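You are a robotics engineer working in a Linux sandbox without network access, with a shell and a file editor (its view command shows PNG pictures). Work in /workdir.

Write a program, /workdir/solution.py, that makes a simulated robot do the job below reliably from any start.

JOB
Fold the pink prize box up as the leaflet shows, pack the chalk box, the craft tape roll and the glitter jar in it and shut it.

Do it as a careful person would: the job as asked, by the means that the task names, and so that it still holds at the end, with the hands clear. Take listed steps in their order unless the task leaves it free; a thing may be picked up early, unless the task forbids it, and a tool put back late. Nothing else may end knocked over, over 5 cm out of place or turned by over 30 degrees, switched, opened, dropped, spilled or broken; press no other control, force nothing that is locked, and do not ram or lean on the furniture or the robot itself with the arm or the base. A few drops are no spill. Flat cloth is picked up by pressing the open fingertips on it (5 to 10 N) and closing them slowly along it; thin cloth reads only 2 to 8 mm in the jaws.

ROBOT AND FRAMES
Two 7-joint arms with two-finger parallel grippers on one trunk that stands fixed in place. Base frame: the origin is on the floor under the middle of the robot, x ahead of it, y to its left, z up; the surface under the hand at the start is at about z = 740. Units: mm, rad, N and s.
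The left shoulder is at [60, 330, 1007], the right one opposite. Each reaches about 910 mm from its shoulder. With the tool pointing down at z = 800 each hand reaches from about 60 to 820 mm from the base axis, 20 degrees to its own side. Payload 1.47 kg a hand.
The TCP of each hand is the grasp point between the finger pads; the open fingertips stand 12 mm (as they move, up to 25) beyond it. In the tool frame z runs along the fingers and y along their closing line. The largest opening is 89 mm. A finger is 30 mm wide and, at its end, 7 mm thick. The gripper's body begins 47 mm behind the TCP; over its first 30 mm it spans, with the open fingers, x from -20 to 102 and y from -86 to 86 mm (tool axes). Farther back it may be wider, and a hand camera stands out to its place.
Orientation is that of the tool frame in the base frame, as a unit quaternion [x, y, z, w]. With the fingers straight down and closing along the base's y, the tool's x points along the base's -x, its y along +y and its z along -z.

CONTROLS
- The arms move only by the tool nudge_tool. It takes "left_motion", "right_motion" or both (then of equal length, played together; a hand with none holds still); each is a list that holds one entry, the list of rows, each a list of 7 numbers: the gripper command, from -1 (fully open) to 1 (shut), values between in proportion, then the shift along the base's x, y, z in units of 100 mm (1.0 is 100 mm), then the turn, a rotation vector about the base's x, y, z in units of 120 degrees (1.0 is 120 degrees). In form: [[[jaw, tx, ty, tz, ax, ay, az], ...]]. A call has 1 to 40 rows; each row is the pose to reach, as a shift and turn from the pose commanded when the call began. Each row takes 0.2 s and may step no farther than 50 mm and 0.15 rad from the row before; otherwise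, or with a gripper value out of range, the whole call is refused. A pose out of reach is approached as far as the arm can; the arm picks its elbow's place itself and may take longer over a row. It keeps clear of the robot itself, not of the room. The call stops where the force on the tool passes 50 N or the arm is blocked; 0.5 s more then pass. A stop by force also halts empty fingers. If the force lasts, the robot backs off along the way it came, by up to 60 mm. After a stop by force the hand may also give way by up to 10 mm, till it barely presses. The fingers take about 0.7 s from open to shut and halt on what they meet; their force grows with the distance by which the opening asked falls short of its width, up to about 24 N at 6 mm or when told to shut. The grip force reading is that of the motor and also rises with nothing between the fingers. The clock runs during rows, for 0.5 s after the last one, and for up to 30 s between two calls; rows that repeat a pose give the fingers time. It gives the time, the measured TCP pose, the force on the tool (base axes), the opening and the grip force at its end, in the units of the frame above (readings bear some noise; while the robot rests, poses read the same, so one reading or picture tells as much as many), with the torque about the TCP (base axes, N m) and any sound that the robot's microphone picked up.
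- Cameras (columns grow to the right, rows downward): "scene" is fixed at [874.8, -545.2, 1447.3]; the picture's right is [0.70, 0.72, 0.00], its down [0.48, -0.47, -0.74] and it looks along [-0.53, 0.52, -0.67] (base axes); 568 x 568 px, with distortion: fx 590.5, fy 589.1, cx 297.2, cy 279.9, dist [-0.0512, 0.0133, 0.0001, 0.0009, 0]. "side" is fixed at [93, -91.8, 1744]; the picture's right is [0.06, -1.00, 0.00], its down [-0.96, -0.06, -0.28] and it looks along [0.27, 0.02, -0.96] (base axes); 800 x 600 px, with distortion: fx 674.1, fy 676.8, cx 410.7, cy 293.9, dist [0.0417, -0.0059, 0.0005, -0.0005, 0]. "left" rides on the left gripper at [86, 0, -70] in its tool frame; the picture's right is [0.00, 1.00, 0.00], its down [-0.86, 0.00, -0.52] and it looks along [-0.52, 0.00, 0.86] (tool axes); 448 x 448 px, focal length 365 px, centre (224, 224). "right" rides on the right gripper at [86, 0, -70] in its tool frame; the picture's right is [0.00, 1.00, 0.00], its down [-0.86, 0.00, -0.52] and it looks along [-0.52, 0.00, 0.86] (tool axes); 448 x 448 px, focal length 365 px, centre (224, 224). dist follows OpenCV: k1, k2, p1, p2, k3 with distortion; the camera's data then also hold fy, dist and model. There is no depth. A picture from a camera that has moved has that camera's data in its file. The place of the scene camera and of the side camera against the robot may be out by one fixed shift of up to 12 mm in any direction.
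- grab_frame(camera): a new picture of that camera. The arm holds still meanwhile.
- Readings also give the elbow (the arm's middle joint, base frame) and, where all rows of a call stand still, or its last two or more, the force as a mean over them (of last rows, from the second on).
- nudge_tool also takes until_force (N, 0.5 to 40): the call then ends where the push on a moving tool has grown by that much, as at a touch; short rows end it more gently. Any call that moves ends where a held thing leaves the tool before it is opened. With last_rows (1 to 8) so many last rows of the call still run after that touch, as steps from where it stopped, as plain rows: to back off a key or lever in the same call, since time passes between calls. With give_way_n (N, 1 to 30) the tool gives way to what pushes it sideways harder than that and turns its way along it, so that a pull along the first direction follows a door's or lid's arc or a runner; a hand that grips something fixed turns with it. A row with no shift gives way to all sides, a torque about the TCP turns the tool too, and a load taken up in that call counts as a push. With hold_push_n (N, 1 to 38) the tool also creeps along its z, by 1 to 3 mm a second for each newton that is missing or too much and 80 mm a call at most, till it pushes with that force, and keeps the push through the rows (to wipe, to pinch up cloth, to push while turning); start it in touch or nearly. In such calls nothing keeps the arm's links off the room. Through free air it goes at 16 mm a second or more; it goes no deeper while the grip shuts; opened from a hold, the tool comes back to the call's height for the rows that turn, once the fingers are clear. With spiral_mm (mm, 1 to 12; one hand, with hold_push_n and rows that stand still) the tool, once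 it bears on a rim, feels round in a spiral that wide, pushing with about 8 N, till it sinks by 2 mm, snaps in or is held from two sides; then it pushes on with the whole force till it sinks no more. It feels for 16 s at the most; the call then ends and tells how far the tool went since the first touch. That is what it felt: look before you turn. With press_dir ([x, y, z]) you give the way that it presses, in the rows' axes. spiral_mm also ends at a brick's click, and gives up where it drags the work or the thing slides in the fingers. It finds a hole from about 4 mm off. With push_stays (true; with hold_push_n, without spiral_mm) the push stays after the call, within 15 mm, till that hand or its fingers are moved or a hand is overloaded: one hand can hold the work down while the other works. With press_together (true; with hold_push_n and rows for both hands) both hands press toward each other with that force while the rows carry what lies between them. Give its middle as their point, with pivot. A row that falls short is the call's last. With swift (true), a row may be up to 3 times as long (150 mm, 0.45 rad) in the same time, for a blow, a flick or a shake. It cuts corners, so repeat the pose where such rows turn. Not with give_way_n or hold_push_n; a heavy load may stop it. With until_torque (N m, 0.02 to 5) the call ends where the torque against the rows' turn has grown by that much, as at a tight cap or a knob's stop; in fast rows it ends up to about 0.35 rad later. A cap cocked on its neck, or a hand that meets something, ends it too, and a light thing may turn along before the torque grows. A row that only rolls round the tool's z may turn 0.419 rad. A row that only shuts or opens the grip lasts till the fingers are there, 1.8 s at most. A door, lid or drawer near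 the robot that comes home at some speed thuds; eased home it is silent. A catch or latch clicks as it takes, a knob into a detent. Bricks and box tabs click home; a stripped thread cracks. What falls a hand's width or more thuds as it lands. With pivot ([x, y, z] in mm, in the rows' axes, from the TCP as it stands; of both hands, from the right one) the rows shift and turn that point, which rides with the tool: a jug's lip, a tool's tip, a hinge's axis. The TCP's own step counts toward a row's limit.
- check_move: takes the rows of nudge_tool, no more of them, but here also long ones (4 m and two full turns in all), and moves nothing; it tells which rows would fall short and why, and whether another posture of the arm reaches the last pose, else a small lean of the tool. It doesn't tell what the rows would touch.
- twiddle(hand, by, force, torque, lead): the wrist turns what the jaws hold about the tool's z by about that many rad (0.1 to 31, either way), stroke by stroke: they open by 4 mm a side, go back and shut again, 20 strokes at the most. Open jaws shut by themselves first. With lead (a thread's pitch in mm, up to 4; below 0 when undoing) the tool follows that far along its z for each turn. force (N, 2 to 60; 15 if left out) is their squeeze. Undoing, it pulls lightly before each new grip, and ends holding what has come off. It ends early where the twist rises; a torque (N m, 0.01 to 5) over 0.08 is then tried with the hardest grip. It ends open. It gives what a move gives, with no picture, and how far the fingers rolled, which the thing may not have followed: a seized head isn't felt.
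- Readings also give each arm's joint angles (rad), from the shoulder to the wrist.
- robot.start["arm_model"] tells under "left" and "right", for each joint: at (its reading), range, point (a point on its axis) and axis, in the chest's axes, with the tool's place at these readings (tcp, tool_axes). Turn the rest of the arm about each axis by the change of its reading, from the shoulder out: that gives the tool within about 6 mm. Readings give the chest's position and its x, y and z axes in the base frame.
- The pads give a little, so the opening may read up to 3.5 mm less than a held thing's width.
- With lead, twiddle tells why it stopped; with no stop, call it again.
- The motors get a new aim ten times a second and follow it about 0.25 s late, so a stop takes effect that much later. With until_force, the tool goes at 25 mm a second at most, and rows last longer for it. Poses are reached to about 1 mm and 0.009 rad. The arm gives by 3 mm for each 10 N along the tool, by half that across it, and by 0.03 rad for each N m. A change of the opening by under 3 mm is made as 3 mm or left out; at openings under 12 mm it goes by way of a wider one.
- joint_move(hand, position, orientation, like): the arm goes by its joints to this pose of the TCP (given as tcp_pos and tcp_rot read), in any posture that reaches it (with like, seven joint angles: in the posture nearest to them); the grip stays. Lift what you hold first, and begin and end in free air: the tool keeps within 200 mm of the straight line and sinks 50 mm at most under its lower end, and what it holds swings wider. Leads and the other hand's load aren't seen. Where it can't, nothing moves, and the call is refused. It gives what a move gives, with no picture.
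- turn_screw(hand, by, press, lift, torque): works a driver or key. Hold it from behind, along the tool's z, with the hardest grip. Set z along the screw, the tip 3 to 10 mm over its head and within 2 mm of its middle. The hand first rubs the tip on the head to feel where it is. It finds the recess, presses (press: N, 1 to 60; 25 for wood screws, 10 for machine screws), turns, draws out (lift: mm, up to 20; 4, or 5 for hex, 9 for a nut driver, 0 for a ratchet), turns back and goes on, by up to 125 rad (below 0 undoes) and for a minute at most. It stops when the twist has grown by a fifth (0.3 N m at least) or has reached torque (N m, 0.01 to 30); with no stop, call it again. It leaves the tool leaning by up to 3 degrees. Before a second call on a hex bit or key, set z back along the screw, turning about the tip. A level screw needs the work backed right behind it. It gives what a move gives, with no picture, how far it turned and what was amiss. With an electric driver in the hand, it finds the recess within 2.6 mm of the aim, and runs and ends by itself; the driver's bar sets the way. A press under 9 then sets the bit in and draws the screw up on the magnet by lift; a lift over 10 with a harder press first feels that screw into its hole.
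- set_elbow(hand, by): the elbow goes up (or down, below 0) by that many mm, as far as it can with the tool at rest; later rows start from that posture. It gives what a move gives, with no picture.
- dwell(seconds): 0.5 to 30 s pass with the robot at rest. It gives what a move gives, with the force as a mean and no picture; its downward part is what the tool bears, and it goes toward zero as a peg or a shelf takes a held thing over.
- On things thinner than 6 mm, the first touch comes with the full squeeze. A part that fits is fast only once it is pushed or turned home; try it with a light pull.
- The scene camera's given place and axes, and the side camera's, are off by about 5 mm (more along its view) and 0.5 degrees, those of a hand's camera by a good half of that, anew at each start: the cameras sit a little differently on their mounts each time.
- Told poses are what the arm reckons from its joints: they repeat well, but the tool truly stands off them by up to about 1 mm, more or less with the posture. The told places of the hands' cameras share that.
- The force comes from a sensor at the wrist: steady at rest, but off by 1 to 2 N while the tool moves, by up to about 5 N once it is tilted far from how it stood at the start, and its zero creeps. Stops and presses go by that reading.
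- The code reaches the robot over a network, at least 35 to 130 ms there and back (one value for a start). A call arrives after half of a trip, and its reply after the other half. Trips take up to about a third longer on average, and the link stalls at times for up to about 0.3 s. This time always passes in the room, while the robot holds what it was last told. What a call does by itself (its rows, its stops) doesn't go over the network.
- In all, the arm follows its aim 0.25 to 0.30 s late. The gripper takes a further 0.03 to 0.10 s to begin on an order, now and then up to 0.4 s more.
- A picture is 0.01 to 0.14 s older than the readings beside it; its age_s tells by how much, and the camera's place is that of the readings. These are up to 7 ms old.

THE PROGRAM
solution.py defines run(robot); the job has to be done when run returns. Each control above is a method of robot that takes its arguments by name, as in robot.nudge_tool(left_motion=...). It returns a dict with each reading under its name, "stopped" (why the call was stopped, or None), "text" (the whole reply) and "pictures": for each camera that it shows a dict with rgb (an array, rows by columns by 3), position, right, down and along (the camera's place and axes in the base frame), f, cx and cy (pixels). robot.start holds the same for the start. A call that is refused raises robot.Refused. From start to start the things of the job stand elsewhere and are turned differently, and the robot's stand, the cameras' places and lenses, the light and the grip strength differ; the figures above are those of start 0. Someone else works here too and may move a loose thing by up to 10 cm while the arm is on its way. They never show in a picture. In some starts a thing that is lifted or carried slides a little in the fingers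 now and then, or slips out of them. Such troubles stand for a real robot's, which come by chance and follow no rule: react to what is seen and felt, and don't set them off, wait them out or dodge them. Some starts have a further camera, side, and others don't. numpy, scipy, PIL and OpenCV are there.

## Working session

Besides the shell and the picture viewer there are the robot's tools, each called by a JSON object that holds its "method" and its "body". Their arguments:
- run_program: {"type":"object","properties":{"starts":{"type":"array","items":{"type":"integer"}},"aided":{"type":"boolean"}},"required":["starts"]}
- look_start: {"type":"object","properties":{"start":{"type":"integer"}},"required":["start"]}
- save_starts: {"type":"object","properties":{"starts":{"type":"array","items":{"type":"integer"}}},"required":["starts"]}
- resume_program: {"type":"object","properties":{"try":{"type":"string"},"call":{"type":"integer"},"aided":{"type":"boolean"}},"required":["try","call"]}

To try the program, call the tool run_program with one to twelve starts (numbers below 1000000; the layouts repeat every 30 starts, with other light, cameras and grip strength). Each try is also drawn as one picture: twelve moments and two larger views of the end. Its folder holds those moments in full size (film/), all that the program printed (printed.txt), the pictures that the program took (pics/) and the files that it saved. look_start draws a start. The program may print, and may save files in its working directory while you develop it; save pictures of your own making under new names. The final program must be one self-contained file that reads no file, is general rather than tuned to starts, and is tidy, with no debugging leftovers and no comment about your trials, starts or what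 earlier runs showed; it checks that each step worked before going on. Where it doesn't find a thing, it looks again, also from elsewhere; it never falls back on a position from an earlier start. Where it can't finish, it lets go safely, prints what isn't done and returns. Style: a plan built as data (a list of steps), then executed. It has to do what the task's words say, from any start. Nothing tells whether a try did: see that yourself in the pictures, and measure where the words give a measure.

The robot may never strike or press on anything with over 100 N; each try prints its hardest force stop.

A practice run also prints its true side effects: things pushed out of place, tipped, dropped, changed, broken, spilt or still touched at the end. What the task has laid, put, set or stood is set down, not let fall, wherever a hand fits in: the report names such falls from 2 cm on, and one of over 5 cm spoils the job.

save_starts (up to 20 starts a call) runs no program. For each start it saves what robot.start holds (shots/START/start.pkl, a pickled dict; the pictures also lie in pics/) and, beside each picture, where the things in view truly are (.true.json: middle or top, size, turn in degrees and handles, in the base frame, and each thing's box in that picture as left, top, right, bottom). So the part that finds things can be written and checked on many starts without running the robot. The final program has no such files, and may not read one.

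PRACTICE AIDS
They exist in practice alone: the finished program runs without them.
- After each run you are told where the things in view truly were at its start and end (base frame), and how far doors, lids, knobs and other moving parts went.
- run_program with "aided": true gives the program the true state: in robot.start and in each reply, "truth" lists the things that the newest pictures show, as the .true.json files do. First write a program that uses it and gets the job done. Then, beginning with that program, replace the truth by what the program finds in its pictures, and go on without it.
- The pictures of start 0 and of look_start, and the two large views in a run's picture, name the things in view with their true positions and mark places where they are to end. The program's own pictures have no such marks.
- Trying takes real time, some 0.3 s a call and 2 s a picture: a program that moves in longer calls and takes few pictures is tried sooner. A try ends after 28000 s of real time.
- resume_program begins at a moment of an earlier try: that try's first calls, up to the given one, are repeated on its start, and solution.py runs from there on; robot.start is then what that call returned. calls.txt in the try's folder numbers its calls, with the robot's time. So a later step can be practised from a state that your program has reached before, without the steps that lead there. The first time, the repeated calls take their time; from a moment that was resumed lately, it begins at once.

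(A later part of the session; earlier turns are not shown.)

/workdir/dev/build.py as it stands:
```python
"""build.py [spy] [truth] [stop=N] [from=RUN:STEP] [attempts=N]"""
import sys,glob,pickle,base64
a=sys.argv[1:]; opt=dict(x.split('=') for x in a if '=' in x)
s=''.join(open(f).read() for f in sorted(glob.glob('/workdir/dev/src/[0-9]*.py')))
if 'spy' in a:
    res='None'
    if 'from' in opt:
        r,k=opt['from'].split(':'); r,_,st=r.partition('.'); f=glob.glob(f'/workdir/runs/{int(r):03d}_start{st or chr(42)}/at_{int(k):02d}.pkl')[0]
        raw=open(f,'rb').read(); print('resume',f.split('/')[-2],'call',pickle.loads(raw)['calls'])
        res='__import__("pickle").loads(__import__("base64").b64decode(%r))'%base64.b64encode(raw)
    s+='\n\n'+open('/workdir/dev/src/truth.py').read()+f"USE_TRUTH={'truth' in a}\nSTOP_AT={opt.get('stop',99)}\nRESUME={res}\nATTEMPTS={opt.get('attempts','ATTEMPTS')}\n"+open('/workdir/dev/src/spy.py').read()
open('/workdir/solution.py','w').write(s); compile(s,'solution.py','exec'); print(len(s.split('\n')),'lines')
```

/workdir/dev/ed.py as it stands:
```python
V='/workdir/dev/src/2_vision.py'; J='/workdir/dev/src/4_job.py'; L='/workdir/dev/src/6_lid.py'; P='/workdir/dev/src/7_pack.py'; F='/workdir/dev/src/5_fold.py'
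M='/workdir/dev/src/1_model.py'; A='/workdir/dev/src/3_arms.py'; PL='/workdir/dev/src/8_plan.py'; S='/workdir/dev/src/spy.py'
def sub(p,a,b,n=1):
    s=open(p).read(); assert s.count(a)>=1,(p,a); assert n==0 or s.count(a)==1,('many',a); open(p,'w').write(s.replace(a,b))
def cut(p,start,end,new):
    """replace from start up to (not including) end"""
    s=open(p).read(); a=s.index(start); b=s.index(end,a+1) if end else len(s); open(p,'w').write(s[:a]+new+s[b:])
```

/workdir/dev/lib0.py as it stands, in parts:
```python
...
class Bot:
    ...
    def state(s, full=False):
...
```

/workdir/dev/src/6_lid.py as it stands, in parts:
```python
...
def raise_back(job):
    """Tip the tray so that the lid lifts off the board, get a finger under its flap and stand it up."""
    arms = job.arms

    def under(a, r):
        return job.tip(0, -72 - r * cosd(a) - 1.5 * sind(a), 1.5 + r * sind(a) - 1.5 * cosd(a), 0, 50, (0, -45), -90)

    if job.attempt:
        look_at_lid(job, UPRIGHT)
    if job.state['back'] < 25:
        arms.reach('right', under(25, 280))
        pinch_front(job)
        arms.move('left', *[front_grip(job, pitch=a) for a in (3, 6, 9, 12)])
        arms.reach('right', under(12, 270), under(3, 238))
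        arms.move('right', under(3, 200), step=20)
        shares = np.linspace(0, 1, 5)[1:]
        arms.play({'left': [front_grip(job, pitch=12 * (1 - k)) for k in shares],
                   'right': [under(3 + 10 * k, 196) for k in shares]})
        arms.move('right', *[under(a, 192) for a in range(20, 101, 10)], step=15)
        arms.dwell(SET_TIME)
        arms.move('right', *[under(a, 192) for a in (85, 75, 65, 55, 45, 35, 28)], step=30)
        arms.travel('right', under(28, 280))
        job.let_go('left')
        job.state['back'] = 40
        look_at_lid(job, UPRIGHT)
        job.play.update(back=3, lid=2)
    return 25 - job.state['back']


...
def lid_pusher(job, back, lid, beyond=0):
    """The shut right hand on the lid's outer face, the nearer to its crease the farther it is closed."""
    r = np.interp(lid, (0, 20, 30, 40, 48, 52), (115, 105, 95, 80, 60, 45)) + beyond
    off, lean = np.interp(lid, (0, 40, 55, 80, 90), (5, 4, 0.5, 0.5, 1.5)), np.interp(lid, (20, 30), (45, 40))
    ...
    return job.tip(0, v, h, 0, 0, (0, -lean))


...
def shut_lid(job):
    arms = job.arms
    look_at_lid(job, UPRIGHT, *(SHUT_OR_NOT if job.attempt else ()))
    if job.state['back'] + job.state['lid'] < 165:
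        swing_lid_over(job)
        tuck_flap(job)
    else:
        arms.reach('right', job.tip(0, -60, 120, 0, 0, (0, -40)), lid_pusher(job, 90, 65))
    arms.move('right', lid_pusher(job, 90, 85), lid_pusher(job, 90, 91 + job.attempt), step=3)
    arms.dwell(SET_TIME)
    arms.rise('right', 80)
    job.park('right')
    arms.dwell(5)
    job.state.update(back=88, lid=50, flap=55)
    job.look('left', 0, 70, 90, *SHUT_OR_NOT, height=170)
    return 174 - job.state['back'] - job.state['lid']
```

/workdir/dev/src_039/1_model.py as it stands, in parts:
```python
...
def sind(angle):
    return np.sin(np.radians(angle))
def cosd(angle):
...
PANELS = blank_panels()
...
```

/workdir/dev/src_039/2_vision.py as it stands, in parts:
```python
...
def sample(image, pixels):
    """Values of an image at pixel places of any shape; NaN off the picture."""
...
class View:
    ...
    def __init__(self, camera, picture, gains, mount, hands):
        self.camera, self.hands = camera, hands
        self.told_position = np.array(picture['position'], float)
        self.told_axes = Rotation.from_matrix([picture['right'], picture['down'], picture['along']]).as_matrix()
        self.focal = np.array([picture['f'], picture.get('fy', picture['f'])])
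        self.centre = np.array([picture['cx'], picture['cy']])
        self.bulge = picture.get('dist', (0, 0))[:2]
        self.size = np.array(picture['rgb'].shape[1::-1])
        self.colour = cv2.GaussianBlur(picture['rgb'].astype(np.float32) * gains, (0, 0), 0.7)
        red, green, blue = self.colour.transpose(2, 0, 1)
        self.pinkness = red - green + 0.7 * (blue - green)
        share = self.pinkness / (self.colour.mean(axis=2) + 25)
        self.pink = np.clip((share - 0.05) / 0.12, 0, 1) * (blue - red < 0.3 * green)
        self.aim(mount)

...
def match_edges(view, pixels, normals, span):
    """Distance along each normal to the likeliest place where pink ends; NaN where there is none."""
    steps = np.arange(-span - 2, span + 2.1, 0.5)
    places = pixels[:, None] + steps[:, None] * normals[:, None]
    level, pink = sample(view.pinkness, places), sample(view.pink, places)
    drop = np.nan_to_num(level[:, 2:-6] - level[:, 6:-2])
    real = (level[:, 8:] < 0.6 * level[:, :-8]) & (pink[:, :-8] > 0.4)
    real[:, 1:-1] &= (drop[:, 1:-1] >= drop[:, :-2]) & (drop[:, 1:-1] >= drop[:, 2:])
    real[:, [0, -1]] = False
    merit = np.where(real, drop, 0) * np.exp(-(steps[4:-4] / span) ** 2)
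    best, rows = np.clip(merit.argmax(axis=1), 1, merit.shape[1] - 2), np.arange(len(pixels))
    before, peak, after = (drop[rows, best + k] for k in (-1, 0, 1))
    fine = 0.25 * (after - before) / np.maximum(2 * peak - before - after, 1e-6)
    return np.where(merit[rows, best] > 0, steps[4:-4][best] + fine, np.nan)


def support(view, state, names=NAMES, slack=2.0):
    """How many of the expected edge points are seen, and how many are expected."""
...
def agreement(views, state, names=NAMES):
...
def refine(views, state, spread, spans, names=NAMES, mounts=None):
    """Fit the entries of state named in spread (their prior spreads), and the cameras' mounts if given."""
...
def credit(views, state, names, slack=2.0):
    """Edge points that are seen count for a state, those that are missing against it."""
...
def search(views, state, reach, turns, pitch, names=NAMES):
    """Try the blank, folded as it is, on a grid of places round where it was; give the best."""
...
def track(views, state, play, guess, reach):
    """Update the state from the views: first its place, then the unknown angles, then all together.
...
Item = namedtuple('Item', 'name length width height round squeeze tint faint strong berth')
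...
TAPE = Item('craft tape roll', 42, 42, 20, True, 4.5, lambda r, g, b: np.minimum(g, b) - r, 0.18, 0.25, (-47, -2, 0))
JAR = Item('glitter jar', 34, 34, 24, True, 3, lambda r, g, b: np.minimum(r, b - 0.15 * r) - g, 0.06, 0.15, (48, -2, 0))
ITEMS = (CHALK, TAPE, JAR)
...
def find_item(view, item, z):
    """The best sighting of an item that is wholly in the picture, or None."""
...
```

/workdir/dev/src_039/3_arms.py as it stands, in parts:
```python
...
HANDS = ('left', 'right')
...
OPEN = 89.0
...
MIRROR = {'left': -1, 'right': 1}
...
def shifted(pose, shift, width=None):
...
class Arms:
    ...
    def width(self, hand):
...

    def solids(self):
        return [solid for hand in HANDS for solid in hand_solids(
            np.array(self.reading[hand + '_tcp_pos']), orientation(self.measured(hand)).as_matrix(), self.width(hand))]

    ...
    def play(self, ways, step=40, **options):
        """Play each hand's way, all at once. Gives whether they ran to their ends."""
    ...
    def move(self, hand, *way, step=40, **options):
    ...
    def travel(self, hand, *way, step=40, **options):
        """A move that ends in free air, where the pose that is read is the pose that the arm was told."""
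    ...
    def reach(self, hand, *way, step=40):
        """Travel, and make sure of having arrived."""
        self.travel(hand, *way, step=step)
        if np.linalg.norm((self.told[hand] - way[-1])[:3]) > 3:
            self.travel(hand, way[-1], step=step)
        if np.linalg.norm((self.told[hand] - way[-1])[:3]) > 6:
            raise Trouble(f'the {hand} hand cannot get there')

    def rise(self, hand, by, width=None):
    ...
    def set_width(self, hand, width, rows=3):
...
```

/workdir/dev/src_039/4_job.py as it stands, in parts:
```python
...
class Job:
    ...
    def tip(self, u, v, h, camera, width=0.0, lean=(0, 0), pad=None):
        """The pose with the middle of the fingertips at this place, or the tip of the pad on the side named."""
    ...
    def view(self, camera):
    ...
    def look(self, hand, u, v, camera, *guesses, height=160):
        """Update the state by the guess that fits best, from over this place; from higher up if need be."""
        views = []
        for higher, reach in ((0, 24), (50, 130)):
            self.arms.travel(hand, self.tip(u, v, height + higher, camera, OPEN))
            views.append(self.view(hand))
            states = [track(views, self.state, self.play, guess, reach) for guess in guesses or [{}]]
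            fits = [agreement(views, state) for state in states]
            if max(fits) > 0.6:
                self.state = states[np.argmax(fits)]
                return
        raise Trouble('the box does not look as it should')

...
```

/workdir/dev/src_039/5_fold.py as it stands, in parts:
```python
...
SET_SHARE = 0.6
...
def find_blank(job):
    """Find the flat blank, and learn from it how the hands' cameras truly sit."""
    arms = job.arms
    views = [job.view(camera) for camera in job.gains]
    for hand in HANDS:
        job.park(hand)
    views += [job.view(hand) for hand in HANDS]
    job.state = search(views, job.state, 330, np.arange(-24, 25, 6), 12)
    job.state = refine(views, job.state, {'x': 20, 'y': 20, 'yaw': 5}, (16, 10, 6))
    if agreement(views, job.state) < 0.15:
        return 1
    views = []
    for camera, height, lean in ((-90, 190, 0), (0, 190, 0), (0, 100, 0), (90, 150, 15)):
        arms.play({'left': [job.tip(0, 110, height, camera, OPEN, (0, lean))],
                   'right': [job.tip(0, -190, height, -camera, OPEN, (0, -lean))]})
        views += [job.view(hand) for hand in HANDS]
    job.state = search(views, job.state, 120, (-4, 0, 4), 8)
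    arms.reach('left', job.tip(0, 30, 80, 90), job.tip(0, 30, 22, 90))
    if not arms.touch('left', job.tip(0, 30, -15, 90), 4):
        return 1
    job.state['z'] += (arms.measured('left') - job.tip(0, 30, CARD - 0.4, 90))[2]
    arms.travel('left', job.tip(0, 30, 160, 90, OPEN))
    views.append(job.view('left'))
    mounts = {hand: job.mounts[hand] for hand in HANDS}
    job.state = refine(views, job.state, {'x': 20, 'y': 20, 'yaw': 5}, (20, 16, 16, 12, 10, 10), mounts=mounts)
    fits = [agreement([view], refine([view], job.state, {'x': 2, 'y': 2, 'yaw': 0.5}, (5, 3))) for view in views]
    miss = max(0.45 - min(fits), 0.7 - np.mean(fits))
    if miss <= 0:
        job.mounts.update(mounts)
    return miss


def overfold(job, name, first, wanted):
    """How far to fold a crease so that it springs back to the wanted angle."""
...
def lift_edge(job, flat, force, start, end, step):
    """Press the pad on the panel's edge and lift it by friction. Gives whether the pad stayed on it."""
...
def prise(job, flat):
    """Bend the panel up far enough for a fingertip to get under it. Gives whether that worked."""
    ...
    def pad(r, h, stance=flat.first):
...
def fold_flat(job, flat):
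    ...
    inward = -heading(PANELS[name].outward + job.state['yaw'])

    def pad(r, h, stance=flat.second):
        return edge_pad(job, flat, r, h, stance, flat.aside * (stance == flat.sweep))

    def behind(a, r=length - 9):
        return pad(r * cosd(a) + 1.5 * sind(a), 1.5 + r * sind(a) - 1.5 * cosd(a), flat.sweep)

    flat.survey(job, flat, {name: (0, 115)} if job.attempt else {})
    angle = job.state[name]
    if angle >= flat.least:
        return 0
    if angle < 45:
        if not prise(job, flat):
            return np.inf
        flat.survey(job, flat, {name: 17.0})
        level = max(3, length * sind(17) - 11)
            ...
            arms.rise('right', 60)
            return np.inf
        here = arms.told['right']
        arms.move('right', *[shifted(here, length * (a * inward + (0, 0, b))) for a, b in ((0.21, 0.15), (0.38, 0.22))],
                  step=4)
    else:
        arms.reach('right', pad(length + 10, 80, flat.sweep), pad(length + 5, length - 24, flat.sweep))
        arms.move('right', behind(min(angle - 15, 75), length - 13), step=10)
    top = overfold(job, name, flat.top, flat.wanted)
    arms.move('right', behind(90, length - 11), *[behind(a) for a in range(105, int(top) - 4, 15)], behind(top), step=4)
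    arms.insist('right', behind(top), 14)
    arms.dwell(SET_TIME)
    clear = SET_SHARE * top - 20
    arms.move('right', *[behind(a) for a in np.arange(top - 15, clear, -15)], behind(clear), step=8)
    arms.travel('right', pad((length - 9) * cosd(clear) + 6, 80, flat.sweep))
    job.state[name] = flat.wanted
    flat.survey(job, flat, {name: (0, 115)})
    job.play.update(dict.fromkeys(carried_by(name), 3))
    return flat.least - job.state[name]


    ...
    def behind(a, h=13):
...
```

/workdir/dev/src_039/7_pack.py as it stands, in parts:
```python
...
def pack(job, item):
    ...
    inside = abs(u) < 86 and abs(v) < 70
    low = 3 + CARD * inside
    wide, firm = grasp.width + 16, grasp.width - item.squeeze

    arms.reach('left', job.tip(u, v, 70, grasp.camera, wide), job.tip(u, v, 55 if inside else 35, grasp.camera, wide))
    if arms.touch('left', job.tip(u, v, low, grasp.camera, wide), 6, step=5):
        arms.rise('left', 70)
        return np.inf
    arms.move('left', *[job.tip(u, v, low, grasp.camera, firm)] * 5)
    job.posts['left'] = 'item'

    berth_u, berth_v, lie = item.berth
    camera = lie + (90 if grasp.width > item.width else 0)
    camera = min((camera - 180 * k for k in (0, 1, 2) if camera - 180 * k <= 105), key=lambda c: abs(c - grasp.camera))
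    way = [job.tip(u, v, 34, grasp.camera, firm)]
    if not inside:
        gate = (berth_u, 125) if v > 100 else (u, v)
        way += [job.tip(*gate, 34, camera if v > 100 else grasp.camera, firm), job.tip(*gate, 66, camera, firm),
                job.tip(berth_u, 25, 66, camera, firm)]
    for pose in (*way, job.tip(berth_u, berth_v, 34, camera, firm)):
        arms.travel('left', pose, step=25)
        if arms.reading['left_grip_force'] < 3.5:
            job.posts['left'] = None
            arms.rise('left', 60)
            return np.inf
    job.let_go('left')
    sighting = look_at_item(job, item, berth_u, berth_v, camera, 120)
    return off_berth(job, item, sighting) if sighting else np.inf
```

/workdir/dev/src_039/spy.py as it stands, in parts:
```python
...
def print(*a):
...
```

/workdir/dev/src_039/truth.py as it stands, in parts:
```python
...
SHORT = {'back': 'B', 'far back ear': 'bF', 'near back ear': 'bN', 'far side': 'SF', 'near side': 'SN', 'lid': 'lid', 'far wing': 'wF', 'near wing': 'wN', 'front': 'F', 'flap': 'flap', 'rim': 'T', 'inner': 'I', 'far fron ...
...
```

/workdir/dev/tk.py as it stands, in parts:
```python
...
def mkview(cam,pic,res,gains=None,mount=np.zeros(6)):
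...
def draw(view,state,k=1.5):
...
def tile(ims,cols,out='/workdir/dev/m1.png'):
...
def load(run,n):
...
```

```bash
cd /workdir/dev && cat tk.py | head -50; ls ../runs/039_start19/ | grep v_2[45]
```

```text
import sys,pickle,glob,time,numpy as np,cv2
sys.path.insert(0,'/workdir/dev')
exec(open('/workdir/dev/src/1_model.py').read()+open('/workdir/dev/src/2_vision.py').read())
exec(open('/workdir/dev/src/truth.py').read())
def mkview(cam,pic,res,gains=None,mount=np.zeros(6)):
    hands=[s for h in ('left','right') for s in hand_solids(np.array(res[h+'_tcp_pos']),Rotation.from_quat(res[h+'_tcp_rot']).as_matrix(),res[h+'_gripper_width'])]
    v=View(cam,pic,white_gains(pic['rgb']) if gains is None else gains,mount,hands); v.rgb=pic['rgb']; return v
def draw(view,state,k=1.5):
    im=cv2.resize(np.ascontiguousarray(view.rgb[:,:,::-1]),None,fx=k,fy=k,interpolation=cv2.INTER_CUBIC)
    e=expected_edges(view,state); p=view.project(placed(e,panel_frames(state))); m=match_edges(view,p,e.normals,3)
    for q,n,d in zip(p,e.normals,m):
        cv2.circle(im,tuple(((q*k-0.5)*16).astype(int)),24,(0,255,0) if abs(d)<2 else (0,0,255),-1,cv2.LINE_AA,4)
    return im
def tile(ims,cols,out='/workdir/dev/m1.png'):
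    ims=list(ims)
    while len(ims)%cols: ims.append(ims[0]*0)
    cv2.imwrite(out,np.vstack([np.hstack(ims[i:i+cols]) for i in range(0,len(ims),cols)]))
def load(run,n):
    r,_,st=str(run).partition('.')
    f=glob.glob(f'/workdir/runs/{int(r):03d}_start{st or chr(42)}/v_{n:03d}_*.pkl')[0]; d=pickle.load(open(f,'rb'))
    for k in PANELS:
        d["state"].setdefault(k,0.0); d["true"] and d["true"].setdefault(k,0.0)
    d["view"]=mkview(f.split('_')[-1][:-4],d['pic'],d['res'],d['gains'],d['mount']); return d
v_249_right.pkl
v_251_right.pkl
```

```bash
cd /workdir/dev && cat > t.py <<'EOF'
from tk import *
d=load('39.19',249); v=d['view']
st=track([v],d['state'],d['play'],d['ranges'][0],24); print(st['near wing'])
ims=[]
for a in (st['near wing'],91):
    s={**st,'near wing':a}; im=draw(v,s,2.5); ims.append(im[150:850,150:750]); print(a,support(v,s,['near wing'],3.0))
print([(a,round(credit([v],{**st,'near wing':a},['near wing'],3.0),1)) for a in range(80,110,3)])
tile(ims,2)
EOF
python3 t.py
```

```text
101.51607844053503
101.51607844053503 (32.42263158998079, 47)
91 (18.579581341616457, 20)
[(80, np.float64(-6.1)), (83, np.float64(-5.8)), (86, np.float64(-4.8)), (89, np.float64(1.6)), (92, np.float64(12.0)), (95, np.float64(4.2)), (98, np.float64(-3.9)), (101, np.float64(9.4)), (104, np.float64(14.9)), (107, np.float64(-1.3))]
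```

View /workdir/dev/m1.png

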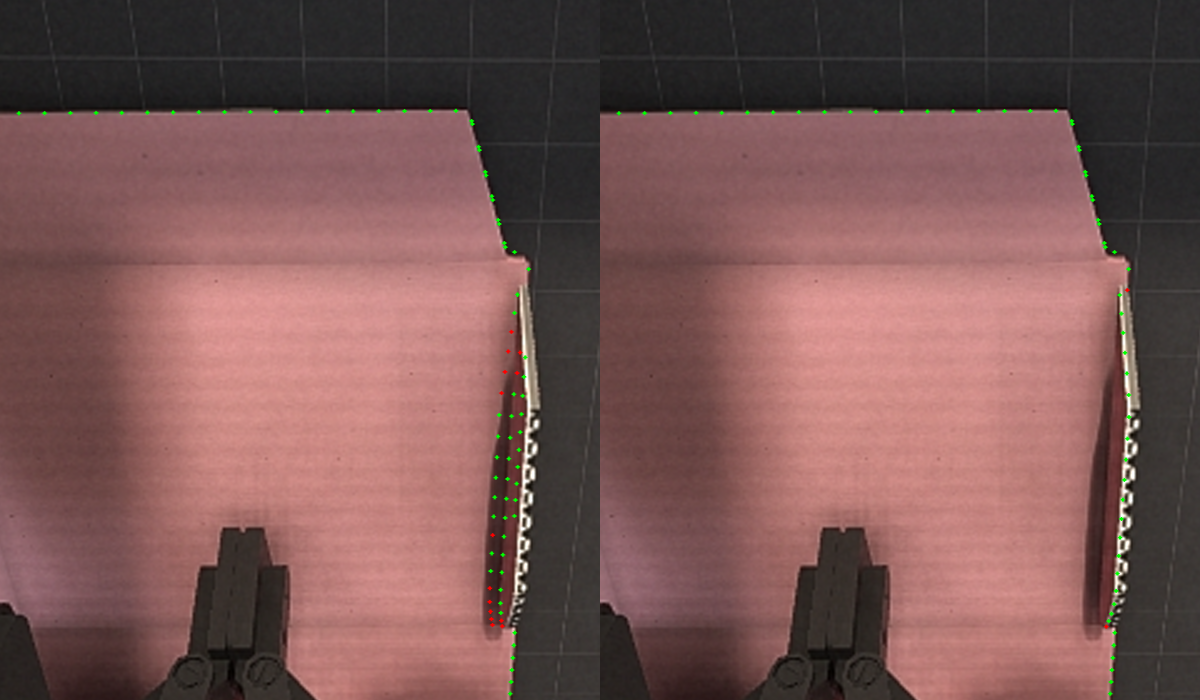

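```bash
cd /workdir/dev && cat > rg.py <<'EOF'
"""rg.py TAG RUN... : re-run the tracker on saved looks, store errors"""
from tk import *
import re,os
from multiprocessing import Pool
def one(f):
    d=pickle.load(open(f,'rb'))
    if d.get('ranges') is None or not d['true']: return None
    for k in PANELS: d['state'].setdefault(k,0.0); d['true'].setdefault(k,0.0)
    v=mkview(f.split('_')[-1][:-4],d['pic'],d['res'],d['gains'],d['mount'])
    gs=d['ranges'] or [{}]
    sts=[track([v],d['state'],d['play'],g,24) for g in gs]; fits=[agreement([v],s) for s in sts]
    st=sts[int(np.argmax(fits))]; T=d['true']
    return f[14:],max(fits),[st[k]-T[k] for k in('x','y','yaw')],{n:(st[n],T[n]) for g in gs for n,x in g.items() if isinstance(x,tuple)}
if __name__=='__main__':
    fs=sorted(f for r in sys.argv[2:] for f in glob.glob(f'/workdir/runs/{int(r):03d}_start*/v_*.pkl'))
    with Pool(2) as p: R=[r for r in p.map(one,fs,8) if r]
    pickle.dump(R,open(f'/tmp/rg_{sys.argv[1]}.pkl','wb'))
    E=np.array([r[2] for r in R]); a=np.array([r[1] for r in R])
    print(len(R),'rms',np.sqrt((E**2).mean(0)).round(2),'max',abs(E).max(0).round(1),'agree min/5%/mean',a.min().round(2),np.percentile(a,5).round(2),a.mean().round(3))
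    print([(r[0][:-4],SHORT[n],round(s),round(t)) for r in R for n,(s,t) in r[3].items() if abs(s-t)>4.5 and not (n=='back' and t>85 and s<60)][:30])
EOF
export OMP_NUM_THREADS=1 OPENBLAS_NUM_THREADS=1; time python3 rg.py base 37 39
cat > e.py <<'EOF'
from ed import *
sub(V,'''        share = self.pinkness / (self.colour.mean(axis=2) + 25)
        self.pink = np.clip((share - 0.05) / 0.12, 0, 1) * (blue - red < 0.3 * green)
''','''        self.purity = self.pinkness / (self.colour.mean(axis=2) + 25)
        self.pink = np.clip((self.purity - 0.05) / 0.12, 0, 1) * (blue - red < 0.3 * green)
''')
sub(V,'''    level, pink = sample(view.pinkness, places), sample(view.pink, places)
''','''    level, purity, pink = (sample(image, places) for image in (view.pinkness, view.purity, view.pink))
''')
sub(V,'''(level[:, 8:] < 0.6 * level[:, :-8]) & (pink''','''(level[:, 8:] < 0.6 * level[:, :-8]) & (purity[:, 8:] < 0.72 * purity[:, :-8]) & (pink''')
EOF
python3 e.py; time python3 rg.py pur 37 39
```

```text
658 rms [0.99 1.39 0.25] max [3.4 4.2 0.8] agree min/5%/mean 0.68 0.85 0.937
[('037_start10/v_390_left', 'lid', 88, 93), ('037_start11/v_395_left', 'lid', 89, 95), ('037_start15/v_416_left', 'lid', 87, 93), ('037_start18/v_381_left', 'lid', 87, 94), ('037_start9/v_386_left', 'lid', 56, 42), ('037_start9/v_386_left', 'B', 40, 71), ('037_start9/v_391_left', 'B', 40, 50), ('037_start9/v_391_left', 'lid', 32, 42), ('037_start9/v_413_left', 'B', 50, 70), ('037_start9/v_415_left', 'B', 49, 70), ('037_start9/v_415_left', 'lid', 47, 52), ('037_start9/v_436_left', 'B', 50, 71), ('039_start0/v_404_left', 'lid', 87, 94), ('039_start19/v_249_right', 'wN', 102, 91), ('039_start21/v_248_right', 'wN', 102, 92), ('039_start21/v_392_left', 'lid', 87, 94), ('039_start26/v_406_left', 'lid', 88, 94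)]
658 rms [0.99 1.39 0.25] max [3.4 4.2 0.9] agree min/5%/mean 0.49 0.66 0.885
[('037_start10/v_390_left', 'lid', 88, 93), ('037_start11/v_395_left', 'lid', 89, 95), ('037_start15/v_416_left', 'lid', 87, 93), ('037_start18/v_381_left', 'lid', 87, 94), ('037_start9/v_386_left', 'lid', 56, 42), ('037_start9/v_386_left', 'B', 40, 71), ('037_start9/v_391_left', 'B', 40, 50), ('037_start9/v_391_left', 'lid', 32, 42), ('037_start9/v_413_left', 'B', 50, 70), ('037_start9/v_415_left', 'B', 50, 70), ('037_start9/v_415_left', 'lid', 47, 52), ('037_start9/v_436_left', 'B', 50, 71), ('039_start0/v_404_left', 'lid', 87, 94), ('039_start21/v_392_left', 'lid', 87, 94), ('039_start26/v_406_left', 'lid', 88, 94)]
real	3m13.897s
user	6m20.170s
sys	0m1.878s

real	3m15.703s
user	6m20.879s
sys	0m1.503s
```

```bash
cd /workdir/dev && cp src_039/2_vision.py src/2_vision.py && cat > e.py <<'EOF'
from ed import *
sub(A,'''        """Travel, and make sure of having arrived."""
        self.travel(hand, *way, step=step)
        if np.linalg.norm((self.told[hand] - way[-1])[:3]) > 3:
            self.travel(hand, way[-1], step=step)
        if np.linalg.norm((self.told[hand] - way[-1])[:3]) > 6:
''','''        """Travel, slowly over the last stretch, and make sure of having arrived."""
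        before, goal = [self.told[hand], *way][-2:]
        stretch = (before - goal) * 18 / max(18, np.linalg.norm((before - goal)[:3]))
        self.travel(hand, *way[:-1], *[goal + stretch * share for share in (1, 0.55, 0.22, 0)], step=step)
        if np.linalg.norm((self.told[hand] - goal)[:3]) > 3:
            self.travel(hand, goal, step=10)
        if np.linalg.norm((self.told[hand] - goal)[:3]) > 6:
''')
cut(F,"    flat.survey(job, flat, {name: (0, 115)} if job.attempt else {})","    top = overfold(job, name, flat.top",'''    def any_rest():
        return {name: (0, SET_SHARE * job.overfold.get(name, flat.top) + 5)}

    flat.survey(job, flat, any_rest() if job.attempt else {})
    if job.state[name] >= flat.least:
        return 0
    if job.state[name] < 10:
        if not prise(job, flat):
            return np.inf
        flat.survey(job, flat, {name: 17.0})
    angle = job.state[name]
    if angle < 40:
        level = max(3, length * sind(angle) - 11)
        arms.reach('right', pad(length + 10, 80), pad(length + 10, level))
        arms.move('right', pad(length * cosd(angle) + 3, level))
        if not lift_edge(job, flat, 8 + job.attempt, angle, max(46, angle + 12), 3):
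            arms.rise('right', 60)
            return np.inf
        here = arms.told['right']
        arms.move('right', *[shifted(here, length * (a * inward + (0, 0, b))) for a, b in ((0.21, 0.15), (0.38, 0.22))],
                  step=4)
    else:
        arms.reach('right', pad(length + 10, 80, flat.sweep), pad(length + 5, length - 26, flat.sweep))
        arms.move('right', behind(min(angle - 12, 75), length - 13), step=10)
''')
sub(F,"    flat.survey(job, flat, {name: (0, 115)})\n    job.play","    flat.survey(job, flat, any_rest())\n    job.play")
sub(L,"lid_pusher(job, 90, 91 + job.attempt)","lid_pusher(job, 90, 89.5 + job.attempt)")
sub(L,"return 174 - job.state['back']","return 172 - job.state['back']")
sub(V,"JAR = Item('glitter jar', 34, 34, 24, True, 3,","JAR = Item('glitter jar', 34, 34, 24, True, 4,")
sub(A,'''    def solids(self):''','''    def holds(self, hand):
        """Whether something keeps the fingers from the opening that they were told."""
        return self.width(hand) > self.told[hand][6] + 1.2 or self.reading[hand + '_grip_force'] > 4

    def solids(self):''')
sub(P,'''    arms.move('left', *[job.tip(u, v, low, grasp.camera, firm)] * 5)
    job.posts['left'] = 'item'
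''','''    arms.set_width('left', firm, rows=5)
    if job.attempt and not arms.holds('left'):
        firm = item.height - 3  # It may have fallen on its side.
        arms.set_width('left', firm, rows=5)
    job.posts['left'] = 'item'
''')
sub(P,"if arms.reading['left_grip_force'] < 3.5:","if not arms.holds('left'):")
EOF
python3 e.py; cd .. && python3 dev/build.py spy from=39.19:12 stop=13 attempts=2; grep -h "pack:13\(45\|57\|60\)" runs/039_start{0,12,2,4,1,28}/log.txt | grep -v " g[0-9]" | grep -o "w[0-9]*" | sort | uniq -c
```

```text
resume 039_start19 call 249
1591 lines
      1 w
     15 w31
      3 w33
      3 w37
```

{"method": "resume_program", "body": {"try": "039_start19", "call": 249, "aided": true}}

```text
start 19: the program ran to its end; ended at 550 s after 24 calls; force stops 0; side effects: prize lid is still touched; picture: runs/040_start19/film.png
truly, at the start (base frame, mm): pink prize box middle [410.0, -143.0, 749.0], turned -180.0 degrees; chalk box middle [546.0, 96.0, 758.0], turned -4.0 degrees; pink prize box inside top [410.0, -145.0, 751.0], turned -180.0 degrees; craft tape roll middle [453.0, 152.0, 758.0], turned -96.0 degrees; glitter jar middle [247.0, 112.0, 760.0], turned -16.0 degrees; project board middle [410.0, -155.0, 744.0], turned -90.0 degrees; pink prize box back wall middle [410.0, -239.0, 749.0], turned to -0.0 degrees (shut 90.0, open 0.0); pink prize box left side middle [521.0, -143.0, 749.0], turned to 0.0 degrees (shut 90.0, open 0.0); pink prize box left back ear middle [521.0, -238.0, 749.0], turned to 0.0 degrees (shut 90.0, open 0.0); pink prize box front wall middle [410.0, -47.0, 749.0], turned to -0.0 degrees (shut 90.0, open 0.0); pink prize box right side middle [299.0, -143.0, 749.0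], turned to 0.0 degrees (shut 90.0, open 0.0); pink prize box right back ear middle [300.0, -238.0, 749.0], turned to 0.0 degrees (shut 90.0, open 0.0); pink prize box wall top middle [410.0, -20.0, 749.0], turned to -0.0 degrees (shut 90.0, open 0.0); pink prize box left front ear middle [521.0, -46.0, 749.0], turned to -0.0 degrees (shut 90.0, open 0.0); pink prize box lid middle [410.0, -329.0, 749.0], turned to 0.0 degrees (shut 90.0, open 0.0); pink prize box inner wall middle [410.0, 7.0, 749.0], turned to 0.0 degrees (shut 90.0, open 0.0)
truly, at the end (base frame, mm): pink prize box middle [445.0, -110.0, 795.0], turned -180.0 degrees; chalk box middle [549.0, 94.0, 758.0], turned -4.0 degrees; pink prize box inside top [445.0, -112.0, 795.0], turned -180.0 degrees; craft tape roll middle [456.0, 150.0, 758.0], turned -97.0 degrees; glitter jar middle [250.0, 110.0, 760.0], turned -17.0 degrees; pink prize box lid middle [446.0, -280.0, 749.0], turned to 0.0 degrees (shut 90.0, open 0.0); pink prize box back wall middle [446.0, -189.0, 749.0], turned to 39.1 degrees (shut 90.0, open 0.0); pink prize box left back ear middle [505.0, -179.0, 770.0], turned to 87.2 degrees (shut 90.0, open 0.0); pink prize box right back ear middle [386.0, -179.0, 770.0], turned to 88.4 degrees (shut 90.0, open 0.0); pink prize box right lid wing middle [364.0, -283.0, 768.0], turned to 91.1 degrees (shut 90.0, open 0.0); pink prize box left lid wing middle [528.0, -282.0, 768.0], turned to 91.4 degrees (shut 90.0, open 0.0); project board middle [413.0, -157.0, 744.0], turned -90.0 degrees; pink prize box lid flap middle [447.0, -366.0, 750.0], turned to 1.1 degrees (shut 90.0, open 0.0); pink prize box right side middle [359.0, -125.0, 813.0], turned to 89.5 degrees (shut 90.0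, open 0.0); pink prize box left side middle [532.0, -124.0, 813.0], turned to 89.1 degrees (shut 90.0, open 0.0); pink prize box wall top middle [445.0, -87.0, 875.0], turned to 88.2 degrees (shut 90.0, open 0.0)
truly, parts that move: pink prize box back wall turns from 90 (shut) to 0 (open) degrees: -0 at the start, -0.3 to 90.5 on the way, 39.1 at the end; pink prize box left side turns from 90 (shut) to 0 (open) degrees: 0 at the start, 0 to 145.9 on the way, 89.1 at the end; pink prize box left back ear turns from 90 (shut) to 0 (open) degrees: 0 at the start, -27.2 to 148.5 on the way, 87.2 at the end; pink prize box front wall turns from 90 (shut) to 0 (open) degrees: -0 at the start, -0.1 to 90.6 on the way, 89.4 at the end; pink prize box right side turns from 90 (shut) to 0 (open) degrees: 0 at the start, 0 to 145.3 on the way, 89.5 at the end; pink prize box right back ear turns from 90 (shut) to 0 (open) degrees: 0 at the start, -25.2 to 150.1 on the way, 88.4 at the end; pink prize box wall top turns from 90 (shut) to 0 (open) degrees: -0 at the start, -0 to 98.1 on the way, 88.2 at the end; pink prize box left front ear turns from 90 (shut) to 0 (open) degrees: -0 at the start, -27.2 to 148.1 on the way, 89.6 at the end
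```

```bash
cd /workdir && cut -c1-170 runs/040_start19/log.txt | sed -n 11,30p; for s in 1 16 21 26; do awk '/^== 12/{p=1} /^== 13/{p=0} p' runs/039_start$s/log.txt | grep "fold_flat:86[34]" | cut -c1-120; done
```

```text
#259 prise:845 rise:583 r(112.0,-207.3,73.1) F(0,0,-0) w30 | 
#260 _spy_look:1549 look:671 r(48.5,-255.1,149.2) F(-0,0,-1) w89 | 
   look#261 err(0.4,-0.9,-0.1) a0.86 wF=17/22 wN=101/91 T=93/88
#262 fold_flat:873 r(115.0,-207.7,5.9) F(-1,0,2) w30 | wF=20
#263 fold_flat:874 r(107.4,-208.2,5.7) F(0,0,-0) w30 | 
#264 lift_edge:821 push:594 r(100.6,-208.3,8.4) F(6,-0,1) w32 | wF=25
#265 lift_edge:825 push:594 r(95.5,-208.5,17.1) F(6,-0,1) w32 | wF=39
#266 lift_edge:825 push:594 r(88.3,-208.5,24.2) F(5,-0,-0) w31 | wF=54
#267 fold_flat:879 r(72.3,-208.7,31.7) F(4,-0,-2) w31 | wF=80
#268 fold_flat:885 r(42.3,-208.2,18.1) F(3,-1,2) w25 | wF=152 ~=445,-93,0.0
#269 fold_flat:887 dwell:605 | bN=88 wF=153
#270 fold_flat:889 r(76.1,-207.4,30.0) F(0,0,-0) w24 | wF=91
#271 fold_flat:890 r(80.5,-207.3,79.8) F(0,0,-0) w24 | 
#272 _spy_look:1549 look:671 r(48.5,-255.5,149.7) F(0,0,-1) w89 | 
   look#273 err(-0.1,-1.4,0.0) a0.87 wF=92/91 wN=101/91 T=93/88
   -> miss -2.8
END  273 calls 3 pics
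#258 fold_flat:863 r(116.5,-207.3,6.3) F(0,0,1) w30 | wF=18
#259 fold_flat:864 r(106.8,-208.5,5.2) F(0,-0,0) w30 | 
#257 fold_flat:863 r(115.3,-207.4,5.5) F(-0,-1,-1) w30 | wF=17
#258 fold_flat:864 r(107.6,-207.8,6.4) F(-0,-0,-0) w30 | 
#261 fold_flat:863 r(115.0,-207.8,4.9) F(0,1,1) w30 | wF=17
#262 fold_flat:864 r(106.2,-208.3,4.7) F(0,0,1) w30 | 
#269 fold_flat:863 r(117.2,-207.5,5.8) F(0,-0,1) w30 | wF=17
#270 fold_flat:864 r(106.2,-208.4,5.3) F(-1,-0,0) w30 | 
```

```bash
cd /workdir/dev && cat > e.py <<'EOF'
from ed import *
sub(F,'''    views += [job.view(hand) for hand in HANDS]
    job.state = search(views, job.state, 330, np.arange(-24, 25, 6), 12)
    job.state = refine(views, job.state, {'x': 20, 'y': 20, 'yaw': 5}, (16, 10, 6))
    if agreement(views, job.state) < 0.15:
        return 1
    views = []
''','''    if job.attempt:
        arms.play({hand: [job.tip(50 * job.attempt - 100, -160 * MIRROR[hand], 280, 0, OPEN)] for hand in HANDS})
    views += [job.view(hand) for hand in HANDS]
    found = refine(views, search(views, job.state, 330, np.arange(-24, 25, 6), 12), roughly, (16, 10, 6))
    if agreement(views, found) < 0.15:
        return 1
    job.state, views = found, []
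''')
sub(F,"job.state = refine(views, job.state, {'x': 20, 'y': 20, 'yaw': 5}, (20, 16","job.state = refine(views, job.state, roughly, (20, 16")
sub(F,'''    arms = job.arms
    views = [job.view(camera) for camera in job.gains]''','''    arms, roughly = job.arms, {'x': 20, 'y': 20, 'yaw': 5}
    views = [job.view(camera) for camera in job.gains]''')
sub(J,"for higher, reach in ((0, 24), (50, 130)):","for higher, reach, enough in ((0, 24, 0.6), (50, 130, 0.5)):")
sub(J,"if max(fits) > 0.6:","if max(fits) > enough:")
EOF
python3 e.py; cat > t.py <<'EOF'
from tk import *
d=load('39.19',249); v=d['view']
s={**d['state'],'x':2000.0}
st=track([v],s,d['play'],{'near wing':(0,98)},130); print(agreement([v],st),round(st['x']))
v.colour[:]=50; v.pinkness[:]=0; v.pink[:]=0
st=track([v],d['state'],d['play'],{'near wing':(0,98)},130); print(agreement([v],st),round(st['x']),[find_item(v,i,748) for i in ITEMS])
EOF
python3 -W error t.py; python3 mock.py 18 10 2>&1 | tail -3 | cut -c1-200; cd .. && python3 dev/build.py spy attempts=3
```

```text
0.0 2000
0.0 443 [None, None, None]
18 (391,-80) t641 18l:23/-23 7 [3.3 2.3 2.6] [0.7 1.  2.7] | 11 rJ4 -0.05 ; 11 rnear 121 ; 17 lJ1 -0.22 ; 18 lJ1 -0.11 
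10 (468,-257) t636  5 [1.3 0.8 2.5] [1.2 1.1 2.7] | 
1592 linesException ignored in: <_io.FileIO name='/workdir/dev/src/1_model.py' mode='rb' closefd=True>
Traceback (most recent call last):
  File "/workdir/dev/tk.py", line 3, in <module>
    exec(open('/workdir/dev/src/1_model.py').read()+open('/workdir/dev/src/2_vision.py').read())
ResourceWarning: unclosed file <_io.TextIOWrapper name='/workdir/dev/src/1_model.py' mode='r' encoding='UTF-8'>
Exception ignored in: <_io.FileIO name='/workdir/dev/src/2_vision.py' mode='rb' closefd=True>
Traceback (most recent call last):
  File "/workdir/dev/tk.py", line 3, in <module>
    exec(open('/workdir/dev/src/1_model.py').read()+open('/workdir/dev/src/2_vision.py').read())
ResourceWarning: unclosed file <_io.TextIOWrapper name='/workdir/dev/src/2_vision.py' mode='r' encoding='UTF-8'>
Exception ignored in: <_io.FileIO name='/workdir/dev/src/truth.py' mode='rb' closefd=True>
Traceback (most recent call last):
  File "/workdir/dev/tk.py", line 4, in <module>
    exec(open('/workdir/dev/src/truth.py').read())
ResourceWarning: unclosed file <_io.TextIOWrapper name='/workdir/dev/src/truth.py' mode='r' encoding='UTF-8'>
Exception ignored in: <_io.FileIO name='/workdir/runs/039_start19/v_249_right.pkl' mode='rb' closefd=True>
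Traceback (most recent call last):
  File "/workdir/dev/tk.py", line 20, in load
    f=glob.glob(f'/workdir/runs/{int(r):03d}_start{st or chr(42)}/v_{n:03d}_*.pkl')[0]; d=pickle.load(open(f,'rb'))
ResourceWarning: unclosed file <_io.BufferedReader name='/workdir/runs/039_start19/v_249_right.pkl'>
```

{"method": "run_program", "body": {"starts": [33,36,38,43,44,47,50,52,54,55,57,59], "aided": true}}

```text
start 33: the program ran to its end; ended at 786 s after 390 calls; force stops 0; side effects: none; picture: runs/041_start33/film.png
truly, at the start (base frame, mm): pink prize box middle [410.0, -143.0, 749.0], turned -180.0 degrees; chalk box middle [258.0, 32.0, 758.0], turned 54.0 degrees; pink prize box inside top [410.0, -145.0, 751.0], turned -180.0 degrees; craft tape roll middle [433.0, 175.0, 758.0], turned -52.0 degrees; glitter jar middle [525.0, 134.0, 760.0], turned 33.0 degrees; pink prize box left back ear middle [521.0, -238.0, 749.0], turned to 0.0 degrees (shut 90.0, open 0.0); pink prize box back wall middle [410.0, -239.0, 749.0], turned to -0.0 degrees (shut 90.0, open 0.0); pink prize box left lid wing middle [510.0, -332.0, 749.0], turned to 0.0 degrees (shut 90.0, open 0.0); pink prize box lid middle [410.0, -329.0, 749.0], turned to 0.0 degrees (shut 90.0, open 0.0); pink prize box left side middle [521.0, -143.0, 749.0], turned to 0.0 degrees (shut 90.0, open 0.0); project board middle [410.0, -155.0, 744.0], turned -90.0 degrees; pink prize box lid flap middle [410.0, -415.0, 749.0], turned to 0.0 degrees (shut 90.0, open 0.0); pink prize box right back ear middle [300.0, -238.0, 749.0], turned to 0.0 degrees (shut 90.0, open 0.0); pink prize box right lid wing middle [310.0, -332.0, 749.0], turned to 0.0 degrees (shut 90.0, open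 0.0); pink prize box right side middle [299.0, -143.0, 749.0], turned to 0.0 degrees (shut 90.0, open 0.0); pink prize box left front ear middle [521.0, -46.0, 749.0], turned to -0.0 degrees (shut 90.0, open 0.0)
truly, at the end (base frame, mm): pink prize box middle [447.0, -90.0, 749.0], turned -179.0 degrees; chalk box middle [448.0, -92.0, 761.0], turned 91.0 degrees; pink prize box inside top [447.0, -91.0, 751.0], turned -179.0 degrees; craft tape roll middle [401.0, -92.0, 761.0], turned -52.0 degrees; glitter jar middle [496.0, -90.0, 763.0], turned 33.0 degrees; pink prize box wall top middle [446.0, -21.0, 798.0], turned to 87.2 degrees (shut 90.0, open 0.0); pink prize box left front ear middle [504.0, -20.0, 774.0], turned to 89.6 degrees (shut 90.0, open 0.0); pink prize box front wall middle [446.0, -18.0, 774.0], turned to 89.4 degrees (shut 90.0, open 0.0); pink prize box inner wall middle [446.0, -25.0, 774.0], turned to 91.9 degrees (shut 90.0, open 0.0); pink prize box lid flap middle [446.0, -29.0, 774.0], turned to 87.5 degrees (shut 90.0, open 0.0); pink prize box right front ear middle [389.0, -22.0, 774.0], turned to 89.6 degrees (shut 90.0, open 0.0); pink prize box lid middle [448.0, -95.0, 796.0], turned to 92.5 degrees (shut 90.0, open 0.0); pink prize box left lid wing middle [529.0, -91.0, 777.0], turned to 91.5 degrees (shut 90.0, open 0.0); pink prize box left side middle [534.0, -88.0, 774.0], turned to 89.4 degrees (shut 90.0, open 0.0); pink prize box left back ear middle [508.0, -157.0, 774.0], turned to 89.5 degrees (shut 90.0, open 0.0); pink prize box back wall middle [449.0, -162.0, 774.0], turned to 89.2 degrees (shut 90.0, open 0.0)
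truly, parts that move: pink prize box left back ear turns from 90 (shut) to 0 (open) degrees: 0 at the start, -27.3 to 147.7 on the way, 89.5 at the end; pink prize box back wall turns from 90 (shut) to 0 (open) degrees: -0 at the start, -0.3 to 90.5 on the way, 89.2 at the end; pink prize box left lid wing turns from 90 (shut) to 0 (open) degrees: 0 at the start, 0 to 155.1 on the way, 91.5 at the end; pink prize box lid turns from 90 (shut) to 0 (open) degrees: 0 at the start, -3.2 to 92.5 on the way, 92.5 at the end; pink prize box left side turns from 90 (shut) to 0 (open) degrees: 0 at the start, 0 to 145.9 on the way, 89.4 at the end; pink prize box lid flap turns from 90 (shut) to 0 (open) degrees: 0 at the start, 0 to 105.3 on the way, 87.5 at the end; pink prize box right back ear turns from 90 (shut) to 0 (open) degrees: 0 at the start, -27.9 to 147.5 on the way, 89.5 at the end; pink prize box right lid wing turns from 90 (shut) to 0 (open) degrees: 0 at the start, 0 to 155 on the way, 92.6 at the end
The box is packed and shut.

start 36: the program ran to its end; ended at 894 s after 444 calls; force stops 1, the hardest at 54 N; side effects: none; picture: runs/041_start36/film.png
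truly, at the start (base frame, mm): pink prize box middle [410.0, -93.0, 749.0], turned -180.0 degrees; chalk box middle [462.0, 210.0, 758.0], turned 153.0 degrees; pink prize box inside top [410.0, -95.0, 751.0], turned -180.0 degrees; craft tape roll middle [275.0, 74.0, 758.0], turned -143.0 degrees; glitter jar middle [571.0, 183.0, 760.0], turned -80.0 degrees; pink prize box back wall middle [410.0, -189.0, 749.0], turned to -0.0 degrees (shut 90.0, open 0.0); pink prize box left back ear middle [521.0, -188.0, 749.0], turned to 0.0 degrees (shut 90.0, open 0.0); project board middle [410.0, -105.0, 744.0], turned -90.0 degrees; pink prize box lid middle [410.0, -279.0, 749.0], turned to 0.0 degrees (shut 90.0, open 0.0); pink prize box inner wall middle [410.0, 57.0, 749.0], turned to 0.0 degrees (shut 90.0, open 0.0); pink prize box right back ear middle [300.0, -188.0, 749.0], turned to 0.0 degrees (shut 90.0, open 0.0); pink prize box left side middle [521.0, -93.0, 749.0], turned to 0.0 degrees (shut 90.0, open 0.0); pink prize box left lid wing middle [510.0, -282.0, 749.0], turned to 0.0 degrees (shut 90.0, open 0.0); pink prize box wall top middle [410.0, 30.0, 749.0], turned to -0.0 degrees (shut 90.0, open 0.0); pink prize box right side middle [299.0, -93.0, 749.0], turned to 0.0 degrees (shut 90.0, open 0.0); pink prize box right lid wing middle [310.0, -282.0, 749.0], turned to 0.0 degrees (shut 90.0, open 0.0)
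truly, at the end (base frame, mm): pink prize box middle [450.0, -90.0, 749.0], turned -179.0 degrees; chalk box middle [450.0, -93.0, 761.0], turned 91.0 degrees; pink prize box inside top [450.0, -92.0, 751.0], turned -179.0 degrees; craft tape roll middle [404.0, -93.0, 761.0], turned -143.0 degrees; glitter jar middle [501.0, -91.0, 763.0], turned -26.0 degrees; pink prize box wall top middle [449.0, -22.0, 798.0], turned to 89.8 degrees (shut 90.0, open 0.0); pink prize box left front ear middle [506.0, -21.0, 774.0], turned to 89.6 degrees (shut 90.0, open 0.0); pink prize box front wall middle [449.0, -19.0, 774.0], turned to 89.4 degrees (shut 90.0, open 0.0); pink prize box inner wall middle [449.0, -26.0, 774.0], turned to 89.3 degrees (shut 90.0, open 0.0); pink prize box lid flap middle [449.0, -30.0, 773.0], turned to 86.2 degrees (shut 90.0, open 0.0); pink prize box right front ear middle [392.0, -23.0, 774.0], turned to 89.6 degrees (shut 90.0, open 0.0); pink prize box lid middle [450.0, -97.0, 795.0], turned to 93.7 degrees (shut 90.0, open 0.0); pink prize box left side middle [537.0, -89.0, 774.0], turned to 89.5 degrees (shut 90.0, open 0.0); pink prize box left lid wing middle [532.0, -93.0, 777.0], turned to 91.2 degrees (shut 90.0, open 0.0); pink prize box left back ear middle [511.0, -158.0, 774.0], turned to 89.5 degrees (shut 90.0, open 0.0); pink prize box back wall middle [451.0, -163.0, 774.0], turned to 88.4 degrees (shut 90.0, open 0.0)
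truly, parts that move: pink prize box back wall turns from 90 (shut) to 0 (open) degrees: -0 at the start, -0.3 to 90.5 on the way, 88.4 at the end; pink prize box left back ear turns from 90 (shut) to 0 (open) degrees: 0 at the start, -26.3 to 150.2 on the way, 89.5 at the end; pink prize box lid turns from 90 (shut) to 0 (open) degrees: 0 at the start, -3 to 93.7 on the way, 93.7 at the end; pink prize box inner wall turns from 90 (shut) to 0 (open) degrees: 0 at the start, 0 to 108.5 on the way, 89.3 at the end; pink prize box right back ear turns from 90 (shut) to 0 (open) degrees: 0 at the start, -27.9 to 149.9 on the way, 89.5 at the end; pink prize box left side turns from 90 (shut) to 0 (open) degrees: 0 at the start, 0 to 145.5 on the way, 89.5 at the end; pink prize box left lid wing turns from 90 (shut) to 0 (open) degrees: 0 at the start, 0 to 154.7 on the way, 91.2 at the end; pink prize box wall top turns from 90 (shut) to 0 (open) degrees: -0 at the start, -0 to 96.7 on the way, 89.8 at the end
roll the inner wall over and lock it: a hand met something
The box is packed and shut.

start 38: the program ran to its end; ended at 804 s after 393 calls; force stops 0; side effects: none; picture: runs/041_start38/film.png
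truly, at the start (base frame, mm): pink prize box middle [403.0, -157.0, 749.0], turned -180.0 degrees; chalk box middle [478.0, 74.0, 758.0], turned 98.0 degrees; pink prize box inside top [403.0, -159.0, 751.0], turned -180.0 degrees; craft tape roll middle [247.0, 32.0, 758.0], turned -98.0 degrees; glitter jar middle [552.0, 128.0, 760.0], turned -54.0 degrees; pink prize box left lid wing middle [504.0, -346.0, 749.0], turned to 0.0 degrees (shut 90.0, open 0.0); pink prize box left back ear middle [514.0, -252.0, 749.0], turned to 0.0 degrees (shut 90.0, open 0.0); pink prize box lid middle [404.0, -343.0, 749.0], turned to 0.0 degrees (shut 90.0, open 0.0); pink prize box back wall middle [403.0, -253.0, 749.0], turned to -0.0 degrees (shut 90.0, open 0.0); pink prize box left side middle [514.0, -157.0, 749.0], turned to 0.0 degrees (shut 90.0, open 0.0); pink prize box lid flap middle [404.0, -429.0, 749.0], turned to 0.0 degrees (shut 90.0, open 0.0); project board middle [403.0, -169.0, 744.0], turned -90.0 degrees; pink prize box right lid wing middle [304.0, -347.0, 749.0], turned to 0.0 degrees (shut 90.0, open 0.0); pink prize box right back ear middle [293.0, -253.0, 749.0], turned to 0.0 degrees (shut 90.0, open 0.0); pink prize box inner wall middle [402.0, -7.0, 749.0], turned to 0.0 degrees (shut 90.0, open 0.0); pink prize box wall top middle [402.0, -34.0, 749.0], turned to -0.0 degrees (shut 90.0, open 0.0)
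truly, at the end (base frame, mm): pink prize box middle [442.0, -88.0, 749.0], turned -179.0 degrees; chalk box middle [446.0, -90.0, 761.0], turned 91.0 degrees; pink prize box inside top [442.0, -90.0, 751.0], turned -179.0 degrees; craft tape roll middle [396.0, -90.0, 761.0], turned -99.0 degrees; glitter jar middle [493.0, -88.0, 763.0], turned -9.0 degrees; pink prize box wall top middle [441.0, -20.0, 798.0], turned to 86.3 degrees (shut 90.0, open 0.0); pink prize box left front ear middle [499.0, -19.0, 774.0], turned to 89.6 degrees (shut 90.0, open 0.0); pink prize box front wall middle [441.0, -16.0, 774.0], turned to 89.4 degrees (shut 90.0, open 0.0); pink prize box inner wall middle [441.0, -24.0, 774.0], turned to 92.8 degrees (shut 90.0, open 0.0); pink prize box lid flap middle [441.0, -27.0, 775.0], turned to 88.4 degrees (shut 90.0, open 0.0); pink prize box right front ear middle [384.0, -21.0, 774.0], turned to 89.6 degrees (shut 90.0, open 0.0); pink prize box lid middle [443.0, -94.0, 796.0], turned to 91.7 degrees (shut 90.0, open 0.0); pink prize box left lid wing middle [524.0, -89.0, 778.0], turned to 90.5 degrees (shut 90.0, open 0.0); pink prize box left side middle [529.0, -87.0, 774.0], turned to 89.3 degrees (shut 90.0, open 0.0); pink prize box left back ear middle [504.0, -155.0, 774.0], turned to 89.5 degrees (shut 90.0, open 0.0); pink prize box back wall middle [444.0, -160.0, 774.0], turned to 89.6 degrees (shut 90.0, open 0.0)
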